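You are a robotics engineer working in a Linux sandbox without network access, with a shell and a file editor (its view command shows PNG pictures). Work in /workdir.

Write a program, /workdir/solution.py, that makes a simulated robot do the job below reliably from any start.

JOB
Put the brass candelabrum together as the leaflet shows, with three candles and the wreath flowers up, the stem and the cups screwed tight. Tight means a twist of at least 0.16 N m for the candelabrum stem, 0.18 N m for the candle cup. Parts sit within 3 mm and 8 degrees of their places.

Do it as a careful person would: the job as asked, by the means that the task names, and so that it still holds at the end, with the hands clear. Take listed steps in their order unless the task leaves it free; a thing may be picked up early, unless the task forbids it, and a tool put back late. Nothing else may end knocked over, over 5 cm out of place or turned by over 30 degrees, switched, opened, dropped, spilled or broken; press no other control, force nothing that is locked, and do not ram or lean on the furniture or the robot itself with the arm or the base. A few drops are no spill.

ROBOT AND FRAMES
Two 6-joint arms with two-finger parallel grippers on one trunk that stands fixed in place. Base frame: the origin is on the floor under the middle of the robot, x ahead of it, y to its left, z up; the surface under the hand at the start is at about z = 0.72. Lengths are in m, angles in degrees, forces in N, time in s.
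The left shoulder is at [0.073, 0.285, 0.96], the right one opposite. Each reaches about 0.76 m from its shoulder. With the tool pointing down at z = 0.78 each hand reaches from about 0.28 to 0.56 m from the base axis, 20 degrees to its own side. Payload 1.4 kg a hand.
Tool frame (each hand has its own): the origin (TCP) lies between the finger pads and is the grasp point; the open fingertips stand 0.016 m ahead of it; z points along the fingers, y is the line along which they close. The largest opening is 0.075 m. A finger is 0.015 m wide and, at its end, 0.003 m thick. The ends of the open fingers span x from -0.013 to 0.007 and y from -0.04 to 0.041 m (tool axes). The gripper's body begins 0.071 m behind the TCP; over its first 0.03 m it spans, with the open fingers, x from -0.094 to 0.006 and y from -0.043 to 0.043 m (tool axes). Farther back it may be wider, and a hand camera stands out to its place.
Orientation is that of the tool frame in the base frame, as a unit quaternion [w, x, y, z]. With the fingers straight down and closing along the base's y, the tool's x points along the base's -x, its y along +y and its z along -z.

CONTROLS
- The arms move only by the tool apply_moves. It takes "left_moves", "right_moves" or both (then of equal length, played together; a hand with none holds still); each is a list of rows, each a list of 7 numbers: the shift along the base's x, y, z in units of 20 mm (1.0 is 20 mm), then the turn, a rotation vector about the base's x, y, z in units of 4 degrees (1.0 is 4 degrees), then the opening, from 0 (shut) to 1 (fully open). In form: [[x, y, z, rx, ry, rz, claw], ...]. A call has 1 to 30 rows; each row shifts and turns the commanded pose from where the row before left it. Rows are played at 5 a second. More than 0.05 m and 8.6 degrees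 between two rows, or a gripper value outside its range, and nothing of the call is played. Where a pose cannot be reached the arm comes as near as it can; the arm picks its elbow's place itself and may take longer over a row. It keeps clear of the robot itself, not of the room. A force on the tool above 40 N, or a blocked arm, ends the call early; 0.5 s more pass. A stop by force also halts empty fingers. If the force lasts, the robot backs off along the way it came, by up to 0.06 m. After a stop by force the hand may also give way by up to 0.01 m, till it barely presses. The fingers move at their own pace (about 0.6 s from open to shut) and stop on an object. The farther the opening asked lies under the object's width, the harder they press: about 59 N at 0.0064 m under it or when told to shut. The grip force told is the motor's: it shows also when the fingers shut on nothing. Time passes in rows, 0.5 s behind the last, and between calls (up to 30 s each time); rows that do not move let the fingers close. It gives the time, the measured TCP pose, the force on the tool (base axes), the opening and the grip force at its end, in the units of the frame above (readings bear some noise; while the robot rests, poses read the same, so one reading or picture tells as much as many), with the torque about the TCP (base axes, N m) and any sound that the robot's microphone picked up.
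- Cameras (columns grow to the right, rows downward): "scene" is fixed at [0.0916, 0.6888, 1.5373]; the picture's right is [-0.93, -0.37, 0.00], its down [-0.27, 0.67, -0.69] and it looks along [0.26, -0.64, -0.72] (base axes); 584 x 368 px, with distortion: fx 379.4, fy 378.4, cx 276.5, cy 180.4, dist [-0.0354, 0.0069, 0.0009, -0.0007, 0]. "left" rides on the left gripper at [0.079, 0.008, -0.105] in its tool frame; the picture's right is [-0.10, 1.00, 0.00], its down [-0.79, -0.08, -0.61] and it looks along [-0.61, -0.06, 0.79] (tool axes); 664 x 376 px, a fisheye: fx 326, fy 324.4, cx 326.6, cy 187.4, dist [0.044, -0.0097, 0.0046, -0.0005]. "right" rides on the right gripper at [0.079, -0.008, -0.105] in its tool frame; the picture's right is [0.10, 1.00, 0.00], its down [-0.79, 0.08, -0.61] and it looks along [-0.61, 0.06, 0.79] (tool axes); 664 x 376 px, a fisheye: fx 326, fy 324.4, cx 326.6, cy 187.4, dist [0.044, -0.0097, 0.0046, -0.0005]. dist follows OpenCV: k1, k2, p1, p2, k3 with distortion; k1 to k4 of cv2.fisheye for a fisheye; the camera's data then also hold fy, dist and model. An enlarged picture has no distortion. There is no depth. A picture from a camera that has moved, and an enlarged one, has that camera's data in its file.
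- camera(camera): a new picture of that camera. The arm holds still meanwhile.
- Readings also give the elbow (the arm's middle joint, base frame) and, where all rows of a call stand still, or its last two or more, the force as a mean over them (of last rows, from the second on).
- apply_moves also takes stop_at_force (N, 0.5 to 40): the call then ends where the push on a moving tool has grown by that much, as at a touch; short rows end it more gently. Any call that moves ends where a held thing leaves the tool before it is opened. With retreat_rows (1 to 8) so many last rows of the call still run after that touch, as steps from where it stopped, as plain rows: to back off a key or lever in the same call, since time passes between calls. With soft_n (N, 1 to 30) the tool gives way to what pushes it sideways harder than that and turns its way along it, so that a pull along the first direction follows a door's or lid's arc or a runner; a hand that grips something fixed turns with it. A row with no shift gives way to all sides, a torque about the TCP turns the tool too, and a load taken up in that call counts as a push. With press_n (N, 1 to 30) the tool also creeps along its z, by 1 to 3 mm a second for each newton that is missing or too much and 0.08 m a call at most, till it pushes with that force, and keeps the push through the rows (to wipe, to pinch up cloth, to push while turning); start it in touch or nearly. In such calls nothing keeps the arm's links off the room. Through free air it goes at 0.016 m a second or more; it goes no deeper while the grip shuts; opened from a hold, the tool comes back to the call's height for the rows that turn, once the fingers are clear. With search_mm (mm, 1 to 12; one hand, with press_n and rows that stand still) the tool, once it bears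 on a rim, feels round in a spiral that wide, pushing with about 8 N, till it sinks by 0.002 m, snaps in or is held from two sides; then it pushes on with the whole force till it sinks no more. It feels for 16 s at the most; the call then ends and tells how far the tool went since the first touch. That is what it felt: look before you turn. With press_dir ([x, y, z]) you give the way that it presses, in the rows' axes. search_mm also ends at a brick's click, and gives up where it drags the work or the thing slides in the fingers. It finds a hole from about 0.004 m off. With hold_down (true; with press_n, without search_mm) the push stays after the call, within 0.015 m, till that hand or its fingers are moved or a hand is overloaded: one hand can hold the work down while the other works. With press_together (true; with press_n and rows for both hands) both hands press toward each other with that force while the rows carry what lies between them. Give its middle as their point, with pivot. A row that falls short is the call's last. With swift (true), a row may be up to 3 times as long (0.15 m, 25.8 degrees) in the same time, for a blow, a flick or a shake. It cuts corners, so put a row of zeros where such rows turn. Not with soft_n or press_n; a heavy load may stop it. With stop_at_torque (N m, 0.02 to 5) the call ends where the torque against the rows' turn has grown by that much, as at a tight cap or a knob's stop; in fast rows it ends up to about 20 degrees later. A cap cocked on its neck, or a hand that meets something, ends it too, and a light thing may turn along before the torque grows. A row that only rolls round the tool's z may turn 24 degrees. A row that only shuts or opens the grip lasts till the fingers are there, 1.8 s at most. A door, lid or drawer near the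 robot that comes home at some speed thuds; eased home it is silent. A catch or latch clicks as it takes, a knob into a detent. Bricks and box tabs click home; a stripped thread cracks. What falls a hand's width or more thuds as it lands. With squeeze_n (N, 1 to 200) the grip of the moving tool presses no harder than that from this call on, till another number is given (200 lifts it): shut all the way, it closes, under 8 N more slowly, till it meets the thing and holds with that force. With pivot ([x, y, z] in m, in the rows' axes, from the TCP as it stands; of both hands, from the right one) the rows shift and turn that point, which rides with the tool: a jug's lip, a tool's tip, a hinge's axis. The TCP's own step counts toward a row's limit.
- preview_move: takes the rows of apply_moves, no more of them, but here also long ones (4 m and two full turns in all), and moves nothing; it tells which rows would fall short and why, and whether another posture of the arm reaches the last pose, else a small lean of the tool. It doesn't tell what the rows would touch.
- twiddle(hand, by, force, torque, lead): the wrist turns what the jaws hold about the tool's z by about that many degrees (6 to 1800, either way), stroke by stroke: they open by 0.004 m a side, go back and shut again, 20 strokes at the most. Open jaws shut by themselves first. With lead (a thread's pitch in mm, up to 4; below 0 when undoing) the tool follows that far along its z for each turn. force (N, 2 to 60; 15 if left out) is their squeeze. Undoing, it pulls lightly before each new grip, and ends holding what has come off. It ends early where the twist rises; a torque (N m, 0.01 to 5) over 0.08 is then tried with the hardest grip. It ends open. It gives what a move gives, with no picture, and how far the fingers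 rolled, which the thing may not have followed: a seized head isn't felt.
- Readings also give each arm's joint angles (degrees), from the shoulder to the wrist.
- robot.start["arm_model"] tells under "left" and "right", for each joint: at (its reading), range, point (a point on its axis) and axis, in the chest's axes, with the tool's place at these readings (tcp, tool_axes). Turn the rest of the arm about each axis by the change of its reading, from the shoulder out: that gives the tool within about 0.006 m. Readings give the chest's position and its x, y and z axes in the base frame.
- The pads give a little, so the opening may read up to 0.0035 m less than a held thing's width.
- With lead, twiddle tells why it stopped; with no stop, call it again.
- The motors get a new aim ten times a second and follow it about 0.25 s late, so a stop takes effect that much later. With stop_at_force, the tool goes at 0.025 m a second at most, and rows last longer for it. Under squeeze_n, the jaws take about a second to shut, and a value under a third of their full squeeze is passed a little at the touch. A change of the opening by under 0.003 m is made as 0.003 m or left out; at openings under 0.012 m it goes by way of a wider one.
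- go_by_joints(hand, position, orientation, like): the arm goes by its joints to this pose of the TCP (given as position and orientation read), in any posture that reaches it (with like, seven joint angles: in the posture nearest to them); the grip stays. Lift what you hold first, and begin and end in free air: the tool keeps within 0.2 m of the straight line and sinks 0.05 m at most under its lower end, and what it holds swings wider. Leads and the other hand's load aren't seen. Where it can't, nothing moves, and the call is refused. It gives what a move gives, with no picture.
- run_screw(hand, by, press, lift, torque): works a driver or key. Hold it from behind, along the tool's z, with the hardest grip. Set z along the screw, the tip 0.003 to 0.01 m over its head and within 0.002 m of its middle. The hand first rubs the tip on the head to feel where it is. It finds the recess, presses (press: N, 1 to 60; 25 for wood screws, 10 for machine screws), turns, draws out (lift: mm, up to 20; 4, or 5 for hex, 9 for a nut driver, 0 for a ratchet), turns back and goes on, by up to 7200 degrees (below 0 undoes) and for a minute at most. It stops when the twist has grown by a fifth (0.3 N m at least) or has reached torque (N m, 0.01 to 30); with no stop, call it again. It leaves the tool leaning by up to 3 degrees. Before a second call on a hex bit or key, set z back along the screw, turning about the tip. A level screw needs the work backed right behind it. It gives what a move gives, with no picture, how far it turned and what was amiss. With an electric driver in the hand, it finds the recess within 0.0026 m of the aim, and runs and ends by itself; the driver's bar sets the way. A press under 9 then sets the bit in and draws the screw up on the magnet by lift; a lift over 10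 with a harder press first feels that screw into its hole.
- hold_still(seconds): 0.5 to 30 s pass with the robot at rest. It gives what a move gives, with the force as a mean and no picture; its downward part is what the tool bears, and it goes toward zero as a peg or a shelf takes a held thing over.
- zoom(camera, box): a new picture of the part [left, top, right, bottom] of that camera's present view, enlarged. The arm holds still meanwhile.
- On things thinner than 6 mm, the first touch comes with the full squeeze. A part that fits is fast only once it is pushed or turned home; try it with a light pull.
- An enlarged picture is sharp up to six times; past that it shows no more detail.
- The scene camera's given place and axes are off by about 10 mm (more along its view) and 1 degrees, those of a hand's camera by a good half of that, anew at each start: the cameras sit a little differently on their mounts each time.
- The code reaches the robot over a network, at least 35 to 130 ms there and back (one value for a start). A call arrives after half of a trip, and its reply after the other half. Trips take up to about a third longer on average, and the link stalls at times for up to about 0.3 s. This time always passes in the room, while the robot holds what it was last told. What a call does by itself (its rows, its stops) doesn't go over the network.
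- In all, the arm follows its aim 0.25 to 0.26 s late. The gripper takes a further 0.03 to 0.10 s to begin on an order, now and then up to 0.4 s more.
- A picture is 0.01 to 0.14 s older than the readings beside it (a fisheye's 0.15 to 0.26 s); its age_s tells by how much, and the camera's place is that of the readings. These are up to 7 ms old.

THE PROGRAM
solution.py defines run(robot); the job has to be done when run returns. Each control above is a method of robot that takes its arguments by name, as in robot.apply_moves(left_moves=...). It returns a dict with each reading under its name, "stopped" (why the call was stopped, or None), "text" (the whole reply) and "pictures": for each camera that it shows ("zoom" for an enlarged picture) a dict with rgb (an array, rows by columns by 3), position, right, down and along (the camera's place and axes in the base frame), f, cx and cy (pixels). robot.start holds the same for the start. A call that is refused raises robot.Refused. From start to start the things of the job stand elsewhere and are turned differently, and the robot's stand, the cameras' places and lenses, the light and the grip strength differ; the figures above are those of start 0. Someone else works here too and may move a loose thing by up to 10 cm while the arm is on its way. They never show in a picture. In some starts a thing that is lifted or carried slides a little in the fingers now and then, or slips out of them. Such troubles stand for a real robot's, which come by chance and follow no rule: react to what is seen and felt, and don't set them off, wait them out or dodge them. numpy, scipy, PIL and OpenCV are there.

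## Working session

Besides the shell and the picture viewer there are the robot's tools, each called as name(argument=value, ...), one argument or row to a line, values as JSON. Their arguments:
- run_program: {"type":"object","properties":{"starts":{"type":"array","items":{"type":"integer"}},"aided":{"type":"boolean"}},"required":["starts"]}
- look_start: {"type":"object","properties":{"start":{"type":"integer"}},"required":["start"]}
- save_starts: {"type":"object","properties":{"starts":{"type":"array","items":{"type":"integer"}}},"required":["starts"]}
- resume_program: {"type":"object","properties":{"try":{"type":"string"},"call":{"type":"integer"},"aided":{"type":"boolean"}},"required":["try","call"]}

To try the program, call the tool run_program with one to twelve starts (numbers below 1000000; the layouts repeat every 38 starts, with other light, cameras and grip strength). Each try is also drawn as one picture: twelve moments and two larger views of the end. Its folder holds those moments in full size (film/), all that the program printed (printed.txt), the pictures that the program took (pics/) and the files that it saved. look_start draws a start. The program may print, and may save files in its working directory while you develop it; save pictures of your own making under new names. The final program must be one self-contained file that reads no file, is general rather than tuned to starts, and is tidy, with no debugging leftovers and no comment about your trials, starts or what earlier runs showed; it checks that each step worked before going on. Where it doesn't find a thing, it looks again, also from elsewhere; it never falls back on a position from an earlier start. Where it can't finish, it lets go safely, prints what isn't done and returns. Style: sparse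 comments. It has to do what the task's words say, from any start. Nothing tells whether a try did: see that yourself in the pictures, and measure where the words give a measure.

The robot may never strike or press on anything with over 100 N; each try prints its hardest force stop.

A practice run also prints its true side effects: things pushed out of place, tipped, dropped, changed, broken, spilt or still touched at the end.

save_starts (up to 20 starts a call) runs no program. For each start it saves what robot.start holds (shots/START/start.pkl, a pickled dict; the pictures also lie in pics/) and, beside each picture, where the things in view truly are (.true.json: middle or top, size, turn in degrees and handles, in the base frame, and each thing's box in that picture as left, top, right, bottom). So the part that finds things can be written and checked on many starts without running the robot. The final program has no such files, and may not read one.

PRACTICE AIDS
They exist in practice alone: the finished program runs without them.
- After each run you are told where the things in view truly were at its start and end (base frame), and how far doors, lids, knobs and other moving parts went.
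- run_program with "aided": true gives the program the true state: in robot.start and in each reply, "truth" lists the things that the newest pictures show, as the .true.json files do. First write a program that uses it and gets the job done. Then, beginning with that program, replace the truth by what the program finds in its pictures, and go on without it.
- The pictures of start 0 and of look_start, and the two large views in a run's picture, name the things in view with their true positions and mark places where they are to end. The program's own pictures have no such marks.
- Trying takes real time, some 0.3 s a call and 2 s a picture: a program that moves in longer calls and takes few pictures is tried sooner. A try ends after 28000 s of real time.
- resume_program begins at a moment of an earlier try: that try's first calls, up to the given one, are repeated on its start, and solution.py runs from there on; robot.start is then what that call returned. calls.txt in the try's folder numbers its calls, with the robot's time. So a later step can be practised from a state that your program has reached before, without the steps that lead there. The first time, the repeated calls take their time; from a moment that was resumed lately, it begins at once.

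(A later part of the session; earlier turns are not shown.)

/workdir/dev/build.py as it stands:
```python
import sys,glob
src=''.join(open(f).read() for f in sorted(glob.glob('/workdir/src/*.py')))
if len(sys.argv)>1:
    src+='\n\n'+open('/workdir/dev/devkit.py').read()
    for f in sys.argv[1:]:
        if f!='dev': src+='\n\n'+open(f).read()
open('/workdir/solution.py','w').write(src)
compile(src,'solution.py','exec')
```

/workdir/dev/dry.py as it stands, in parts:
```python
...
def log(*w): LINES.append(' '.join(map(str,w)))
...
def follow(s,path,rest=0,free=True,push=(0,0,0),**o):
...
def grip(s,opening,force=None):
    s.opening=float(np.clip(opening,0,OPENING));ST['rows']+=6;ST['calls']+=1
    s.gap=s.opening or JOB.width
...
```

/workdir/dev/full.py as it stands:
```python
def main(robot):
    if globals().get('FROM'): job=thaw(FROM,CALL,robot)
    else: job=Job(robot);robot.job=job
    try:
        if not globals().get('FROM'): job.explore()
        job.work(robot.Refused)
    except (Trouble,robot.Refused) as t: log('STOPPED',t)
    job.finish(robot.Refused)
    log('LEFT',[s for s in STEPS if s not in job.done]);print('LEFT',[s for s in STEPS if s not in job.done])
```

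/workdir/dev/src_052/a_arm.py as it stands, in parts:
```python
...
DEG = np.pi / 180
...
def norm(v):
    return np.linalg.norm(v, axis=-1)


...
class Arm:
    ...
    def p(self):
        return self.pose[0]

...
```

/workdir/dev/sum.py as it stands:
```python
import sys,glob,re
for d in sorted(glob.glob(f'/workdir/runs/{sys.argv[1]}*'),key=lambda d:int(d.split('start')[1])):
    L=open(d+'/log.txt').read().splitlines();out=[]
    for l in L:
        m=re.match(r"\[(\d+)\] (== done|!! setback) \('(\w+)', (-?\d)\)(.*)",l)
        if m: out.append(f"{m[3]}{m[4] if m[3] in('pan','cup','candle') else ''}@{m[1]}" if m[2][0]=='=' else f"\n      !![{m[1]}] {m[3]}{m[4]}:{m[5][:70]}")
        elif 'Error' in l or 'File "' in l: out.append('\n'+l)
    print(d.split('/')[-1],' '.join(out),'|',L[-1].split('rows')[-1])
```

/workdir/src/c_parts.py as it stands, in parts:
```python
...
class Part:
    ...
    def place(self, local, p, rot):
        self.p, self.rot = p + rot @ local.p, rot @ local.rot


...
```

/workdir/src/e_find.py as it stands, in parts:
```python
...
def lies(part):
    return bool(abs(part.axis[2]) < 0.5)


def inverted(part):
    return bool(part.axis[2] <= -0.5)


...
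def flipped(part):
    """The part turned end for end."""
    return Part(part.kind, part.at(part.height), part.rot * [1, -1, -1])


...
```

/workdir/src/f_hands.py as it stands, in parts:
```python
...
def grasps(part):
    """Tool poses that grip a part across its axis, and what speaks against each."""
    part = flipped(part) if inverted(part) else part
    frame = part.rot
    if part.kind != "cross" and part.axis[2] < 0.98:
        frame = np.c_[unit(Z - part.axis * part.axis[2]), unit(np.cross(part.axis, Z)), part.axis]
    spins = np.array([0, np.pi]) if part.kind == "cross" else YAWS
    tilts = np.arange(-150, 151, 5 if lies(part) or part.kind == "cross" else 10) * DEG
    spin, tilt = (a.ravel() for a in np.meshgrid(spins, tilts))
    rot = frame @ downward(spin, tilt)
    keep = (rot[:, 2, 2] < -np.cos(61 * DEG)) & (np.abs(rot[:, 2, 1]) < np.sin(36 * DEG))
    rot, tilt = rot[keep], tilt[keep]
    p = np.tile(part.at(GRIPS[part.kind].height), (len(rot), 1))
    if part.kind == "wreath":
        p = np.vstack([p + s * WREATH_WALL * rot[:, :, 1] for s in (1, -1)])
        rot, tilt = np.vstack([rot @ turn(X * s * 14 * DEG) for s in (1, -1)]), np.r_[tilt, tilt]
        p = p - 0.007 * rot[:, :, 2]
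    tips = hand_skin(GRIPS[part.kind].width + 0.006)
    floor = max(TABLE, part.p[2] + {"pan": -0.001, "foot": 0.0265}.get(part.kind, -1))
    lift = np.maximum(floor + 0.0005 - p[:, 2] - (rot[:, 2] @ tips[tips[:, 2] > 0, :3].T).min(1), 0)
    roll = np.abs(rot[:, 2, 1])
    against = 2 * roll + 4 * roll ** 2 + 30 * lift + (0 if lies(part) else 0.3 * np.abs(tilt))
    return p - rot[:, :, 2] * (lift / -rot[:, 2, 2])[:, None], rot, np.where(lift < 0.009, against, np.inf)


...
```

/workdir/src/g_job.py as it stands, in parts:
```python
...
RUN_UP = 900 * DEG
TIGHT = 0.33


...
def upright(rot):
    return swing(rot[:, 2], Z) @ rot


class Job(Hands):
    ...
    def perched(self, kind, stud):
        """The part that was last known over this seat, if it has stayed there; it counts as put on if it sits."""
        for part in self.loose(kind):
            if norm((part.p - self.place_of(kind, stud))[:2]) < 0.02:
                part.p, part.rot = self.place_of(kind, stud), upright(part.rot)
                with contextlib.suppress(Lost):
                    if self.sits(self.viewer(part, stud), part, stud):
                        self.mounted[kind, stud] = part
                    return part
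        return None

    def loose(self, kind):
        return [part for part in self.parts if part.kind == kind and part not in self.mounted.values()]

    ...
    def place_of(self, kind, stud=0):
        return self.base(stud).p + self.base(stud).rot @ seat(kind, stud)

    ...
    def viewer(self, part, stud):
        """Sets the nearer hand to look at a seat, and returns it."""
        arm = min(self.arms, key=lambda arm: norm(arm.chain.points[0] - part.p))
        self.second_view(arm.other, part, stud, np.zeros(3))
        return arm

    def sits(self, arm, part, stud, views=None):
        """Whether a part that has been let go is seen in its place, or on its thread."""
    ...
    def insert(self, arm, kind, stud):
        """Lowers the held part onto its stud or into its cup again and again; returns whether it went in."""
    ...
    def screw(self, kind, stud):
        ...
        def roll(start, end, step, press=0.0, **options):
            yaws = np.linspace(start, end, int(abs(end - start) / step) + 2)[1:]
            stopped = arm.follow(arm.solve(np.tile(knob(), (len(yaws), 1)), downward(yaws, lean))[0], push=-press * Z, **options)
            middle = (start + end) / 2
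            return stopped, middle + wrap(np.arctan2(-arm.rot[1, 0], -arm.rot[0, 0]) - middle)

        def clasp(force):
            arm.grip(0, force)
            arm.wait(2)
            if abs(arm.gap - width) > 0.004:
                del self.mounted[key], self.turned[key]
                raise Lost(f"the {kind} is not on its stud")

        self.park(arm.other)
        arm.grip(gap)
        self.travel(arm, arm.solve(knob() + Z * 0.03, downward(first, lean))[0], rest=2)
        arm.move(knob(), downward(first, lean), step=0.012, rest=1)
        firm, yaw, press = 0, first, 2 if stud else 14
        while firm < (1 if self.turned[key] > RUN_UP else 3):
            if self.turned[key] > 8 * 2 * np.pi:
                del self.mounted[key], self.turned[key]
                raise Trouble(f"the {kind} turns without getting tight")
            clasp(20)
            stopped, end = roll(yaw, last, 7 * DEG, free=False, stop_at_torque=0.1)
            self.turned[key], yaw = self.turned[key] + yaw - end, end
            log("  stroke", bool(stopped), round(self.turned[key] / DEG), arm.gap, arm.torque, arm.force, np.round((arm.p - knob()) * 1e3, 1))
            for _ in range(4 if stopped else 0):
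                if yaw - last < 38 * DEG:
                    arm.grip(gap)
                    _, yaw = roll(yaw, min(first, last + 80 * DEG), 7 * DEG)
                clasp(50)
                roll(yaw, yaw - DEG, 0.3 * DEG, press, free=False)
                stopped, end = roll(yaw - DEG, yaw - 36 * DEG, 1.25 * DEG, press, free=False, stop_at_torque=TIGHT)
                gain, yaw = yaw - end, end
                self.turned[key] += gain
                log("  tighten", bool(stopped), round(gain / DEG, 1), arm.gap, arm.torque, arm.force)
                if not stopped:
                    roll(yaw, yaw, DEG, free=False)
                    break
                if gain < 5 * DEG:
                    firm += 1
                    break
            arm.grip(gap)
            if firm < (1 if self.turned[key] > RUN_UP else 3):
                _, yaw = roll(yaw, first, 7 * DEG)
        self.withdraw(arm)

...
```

```bash
cd /workdir && cat > /tmp/ed7.py <<'EOF'
import sys;sys.path.insert(0,'dev');from ed import *
G='g_job'
cut(G,'''            for _ in range(4 if stopped else 0):''','''            arm.grip(gap)
            if firm <''','''            for _ in range(4 if stopped else 0):
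                if yaw - last < 17 * DEG:
                    arm.grip(gap)
                    _, yaw = roll(yaw, min(first, last + 70 * DEG), 7 * DEG)
                clasp(50)
                roll(yaw, yaw - 0.4 * DEG, 0.12 * DEG, press, free=False)
                before = arm.p
                stopped, end = roll(yaw - 0.4 * DEG, yaw - 15 * DEG, DEG, press, free=False, stop_at_torque=twist)
                gain, yaw = yaw - end, end
                self.turned[key] += gain
                dragged = bool(stud) and norm((arm.p - before)[:2]) > 0.005
                log("  tighten", bool(stopped), round(gain / DEG, 1), arm.gap, arm.torque, arm.force, np.round((arm.p - before) * 1e3, 1))
                if not stopped:
                    arm.follow(arm.q, free=False)
                if dragged or gain < 5 * DEG:
                    firm += 3 if dragged else 1
                    break
''')
sub(G,'''        firm, yaw, press = 0, first, 2 if stud else 14
''','''        press, twist = (2, 0.28) if stud else (14, 0.36)
        firm, yaw = 0, first
''')
sub(G,'''TIGHT = 0.33
''','')
cut(G,'''        for part in self.loose(kind):
            if norm((part.p - self.place_of(kind, stud))[:2]) < 0.02:''','    def loose(','''        place = self.place_of(kind, stud)
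        for part in [part for part in self.loose(kind) if norm((part.p - place)[:2]) < 0.07 and part.p[2] > place[2] - 0.02]:
            part.p, part.rot = place, upright(part.rot)
            with contextlib.suppress(Lost):
                if self.sits(self.viewer(part, stud), part, stud):
                    self.mounted[kind, stud] = part
                return part
        return None

''')
sub('f_hands','''    part = flipped(part) if inverted(part) else part
    frame = part.rot''','''    slant = 2.0 if inverted(part) else 0.0 if lies(part) else 0.3
    part = flipped(part) if inverted(part) else part
    frame = part.rot''')
sub('f_hands','+ (0 if lies(part) else 0.3 * np.abs(tilt))','+ slant * np.abs(tilt)')
EOF
python3 /tmp/ed7.py && python3 dev/build.py dev/jkit.py dev/full.py; OMP_NUM_THREADS=1 python3 dev/dry.py q 3
```

```text
3 done 13 16 s {'rows': 5131, 'calls': 400} moved [0.38 0.02] restage [] room ['pan'] watch 15 [] 
```

run_program(
  starts=[0,1,5,6,7,28],
  aided=true,
)

```text
start 0: the program ran to its end; ended at 1910 s after 870 calls; force stops 0; side effects: none; picture: runs/060_start0/film.png
truly, at the start (base frame, m): candelabrum foot middle [0.481, -0.039, 0.738], turned -4.0 degrees; box wreath middle [0.356, 0.254, 0.73], turned 133.0 degrees; cross arm middle [0.349, 0.418, 0.771], turned 6.0 degrees; drip pan middle [0.22, -0.347, 0.726], turned 90.0 degrees; table candle middle [0.492, -0.188, 0.783], turned -81.0 degrees; drip pan middle [0.31, -0.095, 0.726], turned 75.0 degrees; table candle middle [0.504, -0.262, 0.783], turned -81.0 degrees; drip pan middle [0.299, -0.368, 0.731], turned 112.0 degrees; table candle middle [0.516, -0.336, 0.783], turned -81.0 degrees; candelabrum stem middle [0.338, 0.089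, 0.734], turned -93.0 degrees; candle cup middle [0.392, -0.195, 0.734], turned 175.0 degrees; candle cup middle [0.341, -0.012, 0.734], turned 172.0 degrees; candle cup middle [0.239, -0.2, 0.734], turned -104.0 degrees; drip pan board middle [0.31, -0.245, 0.731], turned -90.0 degrees; candle block middle [0.504, -0.262, 0.733], turned -81.0 degrees; rattle leaflet middle [0.671, -0.21, 0.853], turned 90.0 degrees
truly, at the end (base frame, m): candelabrum foot middle [0.42, -0.057, 0.738], turned -12.0 degrees; box wreath middle [0.419, -0.058, 0.736], turned 145.0 degrees; cross arm middle [0.419, -0.057, 0.806], turned -81.0 degrees; drip pan middle [0.432, -0.144, 0.819], turned -143.0 degrees; table candle middle [0.432, -0.144, 0.887], turned -71.0 degrees; drip pan middle [0.407, 0.03, 0.819], turned 140.0 degrees; table candle middle [0.406, 0.03, 0.888], turned -40.0 degrees; drip pan middle [0.419, -0.057, 0.843], turned -111.0 degrees; table candle middle [0.419, -0.057, 0.911], turned -50.0 degrees; candelabrum stem middle [0.42, -0.057, 0.796], turned 134.0 degrees; candle cup middle [0.406, 0.03, 0.834], turned -172.0 degrees; candle cup middle [0.433, -0.144, 0.834], turned 166.0 degrees; candle cup middle [0.42, -0.057, 0.858], turned -176.0 degrees; branch stand middle [0.347, 0.418, 0.759], turned -84.0 degrees; grooved post middle [0.32, 0.57, 0.784], turned 0.0 degrees; drip pan board middle [0.31, -0.245, 0.731], turned -90.0 degrees
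LEFT []

start 1: the program ran to its end; ended at 2174 s after 971 calls; force stops 0; side effects: none; picture: runs/060_start1/film.png
truly, at the start (base frame, m): candelabrum foot middle [0.232, 0.021, 0.738], turned 5.0 degrees; box wreath middle [0.407, 0.115, 0.73], turned -168.0 degrees; cross arm middle [0.447, 0.319, 0.771], turned -17.0 degrees; drip pan middle [0.406, -0.298, 0.726], turned -157.0 degrees; table candle middle [0.498, -0.189, 0.783], turned -82.0 degrees; drip pan middle [0.236, -0.103, 0.726], turned 114.0 degrees; table candle middle [0.508, -0.263, 0.783], turned -82.0 degrees; drip pan middle [0.241, -0.301, 0.726], turned -116.0 degrees; table candle middle [0.519, -0.337, 0.783], turned -82.0 degrees; candelabrum stem middle [0.278, 0.26, 0.734], turned 150.0 degrees; candle cup middle [0.226, -0.218, 0.734], turned -113.0 degrees; candle cup middle [0.232, -0.409, 0.734], turned 61.0 degrees; candle cup middle [0.456, -0.412, 0.734], turned -166.0 degrees; drip pan board middle [0.31, -0.295, 0.731], turned -90.0 degrees; candle block middle [0.508, -0.263, 0.733], turned -82.0 degrees; rattle leaflet middle [0.671, -0.26, 0.853], turned 90.0 degrees
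truly, at the end (base frame, m): candelabrum foot middle [0.339, -0.042, 0.738], turned -25.0 degrees; box wreath middle [0.34, -0.042, 0.736], turned -178.0 degrees; cross arm middle [0.339, -0.042, 0.806], turned -79.0 degrees; drip pan middle [0.339, -0.042, 0.843], turned -120.0 degrees; table candle middle [0.323, 0.044, 0.887], turned -45.0 degrees; drip pan middle [0.323, 0.044, 0.819], turned 135.0 degrees; table candle middle [0.355, -0.129, 0.888], turned -49.0 degrees; drip pan middle [0.356, -0.129, 0.819], turned -156.0 degrees; table candle middle [0.339, -0.043, 0.911], turned -41.0 degrees; candelabrum stem middle [0.339, -0.042, 0.796], turned -62.0 degrees; candle cup middle [0.339, -0.042, 0.858], turned -124.0 degrees; candle cup middle [0.323, 0.044, 0.834], turned 46.0 degrees; candle cup middle [0.356, -0.129, 0.834], turned 141.0 degrees; grooved post middle [0.32, 0.52, 0.784], turned 0.0 degrees; grooved post middle [0.32, 0.58, 0.784], turned 90.0 degrees; drip pan board middle [0.31, -0.295, 0.731], turned -90.0 degrees
LEFT []

start 5: the program ran to its end; ended at 1971 s after 856 calls; force stops 0; side effects: none; picture: runs/060_start5/film.png
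truly, at the start (base frame, m): candelabrum foot middle [0.482, -0.05, 0.738], turned 172.0 degrees; box wreath middle [0.327, 0.111, 0.73], turned -93.0 degrees; cross arm middle [0.439, 0.273, 0.771], turned -38.0 degrees; drip pan middle [0.292, -0.453, 0.726], turned -4.0 degrees; table candle middle [0.489, -0.231, 0.783], turned -90.0 degrees; drip pan middle [0.379, -0.291, 0.726], turned 104.0 degrees; table candle middle [0.489, -0.306, 0.783], turned -90.0 degrees; drip pan middle [0.295, -0.134, 0.726], turned -88.0 degrees; table candle middle [0.489, -0.381, 0.783], turned -90.0 degrees; candelabrum stem middle [0.483, 0.11, 0.734], turned -2.0 degrees; candle cup middle [0.536, -0.46, 0.734], turned -110.0 degrees; candle cup middle [0.303, -0.053, 0.734], turned 118.0 degrees; candle cup middle [0.42, -0.433, 0.734], turned -13.0 degrees; drip pan board middle [0.31, -0.295, 0.731], turned -90.0 degrees; candle block middle [0.489, -0.306, 0.733], turned -90.0 degrees; branch stand middle [0.439, 0.273, 0.759], turned -128.0 degrees
truly, at the end (base frame, m): candelabrum foot middle [0.392, -0.02, 0.738], turned 171.0 degrees; box wreath middle [0.394, -0.019, 0.736], turned -37.0 degrees; cross arm middle [0.392, -0.02, 0.806], turned -64.0 degrees; drip pan middle [0.392, -0.02, 0.843], turned 106.0 degrees; table candle middle [0.353, 0.059, 0.888], turned -51.0 degrees; drip pan middle [0.431, -0.099, 0.819], turned 95.0 degrees; table candle middle [0.431, -0.099, 0.888], turned -58.0 degrees; drip pan middle [0.354, 0.059, 0.819], turned -19.0 degrees; table candle middle [0.391, -0.02, 0.911], turned -38.0 degrees; candelabrum stem middle [0.392, -0.02, 0.796], turned 39.0 degrees; candle cup middle [0.431, -0.099, 0.834], turned 73.0 degrees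; candle cup middle [0.392, -0.02, 0.858], turned 98.0 degrees; candle cup middle [0.353, 0.059, 0.834], turned 68.0 degrees; grooved post middle [0.32, 0.52, 0.784], turned 0.0 degrees; grooved post middle [0.32, 0.58, 0.784], turned 90.0 degrees; drip pan board middle [0.31, -0.295, 0.731], turned -90.0 degrees
LEFT []

start 6: the program ran to its end; ended at 1834 s after 828 calls; force stops 0; side effects: none; picture: runs/060_start6/film.png
truly, at the start (base frame, m): candelabrum foot middle [0.472, 0.049, 0.738], turned 177.0 degrees; box wreath middle [0.449, 0.269, 0.73], turned 89.0 degrees; cross arm middle [0.432, 0.526, 0.771], turned 11.0 degrees; drip pan middle [0.372, -0.178, 0.734], turned -14.0 degrees; table candle middle [0.462, -0.127, 0.783], turned -76.0 degrees; drip pan middle [0.349, 0.027, 0.726], turned 165.0 degrees; table candle middle [0.48, -0.2, 0.783], turned -76.0 degrees; drip pan middle [0.354, -0.286, 0.726], turned 47.0 degrees; table candle middle [0.498, -0.273, 0.783], turned -76.0 degrees; candelabrum stem middle [0.49, 0.414, 0.734], turned -25.0 degrees; candle cup middle [0.366, 0.157, 0.734], turned -65.0 degrees; candle cup middle [0.272, -0.273, 0.734], turned -110.0 degrees; candle cup middle [0.532, -0.051, 0.734], turned 14.0 degrees; drip pan board middle [0.348, -0.144, 0.731], turned -89.0 degrees; candle block middle [0.48, -0.2, 0.733], turned -76.0 degrees; candelabrum leaflet middle [0.7, 0.35, 0.853], turned -79.0 degrees
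truly, at the end (base frame, m): candelabrum foot middle [0.444, 0.017, 0.738], turned 174.0 degrees; box wreath middle [0.445, 0.016, 0.736], turned 31.0 degrees; cross arm middle [0.443, 0.017, 0.806], turned -103.0 degrees; drip pan middle [0.444, 0.017, 0.843], turned 32.0 degrees; table candle middle [0.463, 0.102, 0.888], turned -57.0 degrees; drip pan middle [0.463, 0.103, 0.819], turned 140.0 degrees; table candle middle [0.444, 0.017, 0.912], turned -48.0 degrees; drip pan middle [0.424, -0.068, 0.819], turned 115.0 degrees; table candle middle [0.424, -0.069, 0.888], turned -66.0 degrees; candelabrum stem middle [0.444, 0.017, 0.796], turned 118.0 degrees; candle cup middle [0.463, 0.103, 0.834], turned 60.0 degrees; candle cup middle [0.444, 0.017, 0.858], turned -150.0 degrees; candle cup middle [0.424, -0.069, 0.834], turned -32.0 degrees; fork middle [0.196, -0.501, 0.766], turned 0.0 degrees; branch stand middle [0.432, 0.525, 0.759], turned -79.0 degrees; soup plate middle [0.238, -0.698, 0.784], turned -109.0 degrees
LEFT []

start 7: the program ran to its end; ended at 1958 s after 928 calls; force stops 0; side effects: none; picture: runs/060_start7/film.png
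truly, at the start (base frame, m): candelabrum foot middle [0.561, 0.128, 0.738], turned 176.0 degrees; box wreath middle [0.369, 0.155, 0.73], turned 96.0 degrees; cross arm middle [0.466, 0.492, 0.771], turned -19.0 degrees; drip pan middle [0.343, -0.201, 0.726], turned -75.0 degrees; table candle middle [0.585, -0.14, 0.783], turned -90.0 degrees; drip pan middle [0.373, 0.028, 0.726], turned -54.0 degrees; table candle middle [0.585, -0.215, 0.783], turned -90.0 degrees; drip pan middle [0.517, -0.142, 0.726], turned 3.0 degrees; table candle middle [0.585, -0.29, 0.783], turned -90.0 degrees; candelabrum stem middle [0.548, 0.296, 0.734], turned 155.0 degrees; candle cup middle [0.606, -0.371, 0.734], turned -110.0 degrees; candle cup middle [0.529, -0.227, 0.734], turned 103.0 degrees; candle cup middle [0.34, -0.325, 0.734], turned 114.0 degrees; fork middle [0.246, -0.551, 0.766], turned 0.0 degrees; soup plate middle [0.288, -0.748, 0.784], turned -109.0 degrees; glass charger plate middle [0.29, -0.75, 0.77], turned -50.0 degrees
truly, at the end (base frame, m): candelabrum foot middle [0.467, -0.005, 0.738], turned 145.0 degrees; box wreath middle [0.469, -0.005, 0.736], turned 115.0 degrees; cross arm middle [0.467, -0.006, 0.806], turned -90.0 degrees; drip pan middle [0.468, -0.093, 0.819], turned -124.0 degrees; table candle middle [0.467, -0.006, 0.911], turned -71.0 degrees; drip pan middle [0.468, 0.082, 0.819], turned -2.0 degrees; table candle middle [0.468, 0.083, 0.888], turned -51.0 degrees; drip pan middle [0.467, -0.005, 0.843], turned -32.0 degrees; table candle middle [0.467, -0.094, 0.888], turned -59.0 degrees; candelabrum stem middle [0.467, -0.005, 0.796], turned 69.0 degrees; candle cup middle [0.468, 0.082, 0.834], turned 150.0 degrees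; candle cup middle [0.467, -0.094, 0.834], turned 137.0 degrees; candle cup middle [0.467, -0.005, 0.858], turned -161.0 degrees; fork middle [0.246, -0.551, 0.766], turned 0.0 degrees; branch stand middle [0.465, 0.491, 0.759], turned -109.0 degrees; grooved post middle [0.42, 0.62, 0.784], turned 0.0 degrees
LEFT []

start 28: the program ran to its end; ended at 1470 s after 669 calls; force stops 0; side effects: none; picture: runs/060_start28/film.png
truly, at the start (base frame, m): candelabrum foot middle [0.515, -0.094, 0.738], turned 2.0 degrees; box wreath middle [0.373, 0.153, 0.73], turned -107.0 degrees; cross arm middle [0.512, 0.341, 0.771], turned 28.0 degrees; drip pan middle [0.44, -0.241, 0.726], turned -116.0 degrees; table candle middle [0.572, -0.241, 0.783], turned -101.0 degrees; drip pan middle [0.36, -0.311, 0.728], turned -153.0 degrees; table candle middle [0.557, -0.314, 0.783], turned -101.0 degrees; drip pan middle [0.375, -0.523, 0.726], turned 160.0 degrees; table candle middle [0.542, -0.388, 0.783], turned -101.0 degrees; candelabrum stem middle [0.358, 0.0, 0.734], turned -8.0 degrees; candle cup middle [0.411, -0.139, 0.734], turned 42.0 degrees; candle cup middle [0.309, -0.161, 0.734], turned 89.0 degrees; candle cup middle [0.304, -0.097, 0.734], turned 96.0 degrees; drip pan board middle [0.406, -0.303, 0.731], turned -69.0 degrees; candle block middle [0.557, -0.314, 0.733], turned -101.0 degrees; rattle leaflet middle [0.721, -0.31, 0.853], turned 90.0 degrees
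truly, at the end (base frame, m): candelabrum foot middle [0.457, -0.061, 0.738], turned 3.0 degrees; box wreath middle [0.457, -0.06, 0.736], turned -87.0 degrees; cross arm middle [0.457, -0.06, 0.806], turned -73.0 degrees; drip pan middle [0.484, -0.145, 0.819], turned -137.0 degrees; table candle middle [0.457, -0.061, 0.911], turned -81.0 degrees; drip pan middle [0.457, -0.061, 0.843], turned -149.0 degrees; table candle middle [0.483, -0.144, 0.887], turned -82.0 degrees; drip pan middle [0.431, 0.023, 0.819], turned -90.0 degrees; table candle middle [0.431, 0.023, 0.887], turned -51.0 degrees; candelabrum stem middle [0.457, -0.061, 0.796], turned 150.0 degrees; candle cup middle [0.457, -0.061, 0.858], turned 130.0 degrees; candle cup middle [0.431, 0.023, 0.834], turned -145.0 degrees; candle cup middle [0.483, -0.144, 0.834], turned -92.0 degrees; grooved post middle [0.37, 0.47, 0.784], turned 0.0 degrees; grooved post middle [0.37, 0.53, 0.784], turned 90.0 degrees; grooved post middle [0.37, 0.59, 0.784], turned 180.0 degrees
LEFT []
```

```bash
cd /workdir && python3 dev/sum.py 060
```

```text
060_start0 foot@77 stem@186 wreath@222 cross@266 pan1@296 
      !![309] pan-1: the pan is not where it was pan-1@415 pan0@462 cup0@556 cup1@627 cup-1@688 candle1@717 candle-1@744 candle0@776 
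      !![787] candle1: the candle is not to be seen at its place candle1@842 |  5993 compute 261
060_start1 foot@76 stem@190 wreath@212 cross@240 pan1@286 pan-1@315 pan0@348 
      !![353] cup0: the hand met something on its way to the cup 
      !![419] cup0: the hand met something on its way to the cup 
      !![487] cup0: the hand met something on its way to the cup cup0@624 cup1@723 cup-1@801 candle1@828 candle-1@859 candle0@884 
      !![894] candle1: the candle is not to be seen at its place candle1@952 |  6720 compute 299
060_start5 foot@76 
      !![109] stem0: the stem is not where it was stem@251 wreath@284 cross@322 pan1@372 pan-1@398 pan0@430 cup0@527 cup1@606 
      !![626] cup-1: the cup is not where it was cup-1@748 candle1@775 candle-1@804 candle0@833 |  5937 compute 279
060_start6 foot@76 stem@163 wreath@189 cross@218 pan1@247 pan-1@283 pan0@329 cup0@408 
      !![420] cup1: the cup slipped out cup1@556 cup-1@622 
      !![651] candle1: the candle slipped out candle1@740 candle-1@765 candle0@807 |  5767 compute 231
060_start7 foot@75 stem@166 wreath@189 cross@214 pan1@286 pan-1@312 
      !![312] pan0: neither hand can bring a pan to its place pan0@398 cup0@482 cup1@565 cup-1@636 candle1@660 candle-1@700 candle0@735 
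      !![758] candle0: the candle is not to be seen at its place candle0@819 
      !![831] candle1: the candle is not to be seen at its place candle1@898 |  6172 compute 262
060_start28 foot@75 stem@163 wreath@186 cross@222 pan1@255 pan-1@281 pan0@333 cup0@413 cup1@489 cup-1@561 candle1@587 candle-1@615 candle0@641 |  4524 compute 186
```

```bash
cd /workdir && ls && wc -l src/*.py && ls dev
```

```text
dev
pics
runs
shots
solution.py
src
start0
   343 src/a_arm.py
   189 src/b_view.py
   306 src/c_parts.py
   204 src/d_plan.py
   233 src/e_find.py
   258 src/f_hands.py
   638 src/g_job.py
  2171 total
__pycache__
ba.py
ba_007_start1.pkl
ba_007_start5.pkl
build.py
cal_0.1489.pkl
cam.py
devkit.py
dry.py
dryall.sh
e1.py
e10.py
e11.py
e12.py
e13.py
e14.py
e15.py
e16.py
e17.py
e18.py
e19.py
e2.py
e20.py
e21.py
e3.py
e4.py
e5.py
e6.py
e60.py
e61.py
e62.py
e7.py
e8.py
e9.py
ed.py
fit.py
full.py
jkit.py
kin.py
kin0.py
last.py
lay.py
lg.py
lib.py
mv0.py
pba.py
plot.py
plotlay.py
pv.py
shape.py
sheet.py
src_050
src_052
st_foot.pkl
st_over.pkl
st_screwed.pkl
st_seated.pkl
st_stands.pkl
st_stem.pkl
sum.py
t1.py
t10.py
t11.py
t12.py
t13.py
t14.py
t2.py
t20.py
t21.py
t22.py
t23.py
t24.py
t25.py
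t26.py
t27.py
t28.py
t29.py
t3.py
t30.py
t31.py
t32.py
t33.py
t34.py
t35.py
t4.py
t40.py
t41.py
t42.py
t43.py
t44.py
t45.py
t46.py
t47.py
t48.py
t49.py
t5.py
t50.py
t51.py
t6.py
t7.py
t8.py
t9.py
tr.py
xkit.py
ykit.py
```

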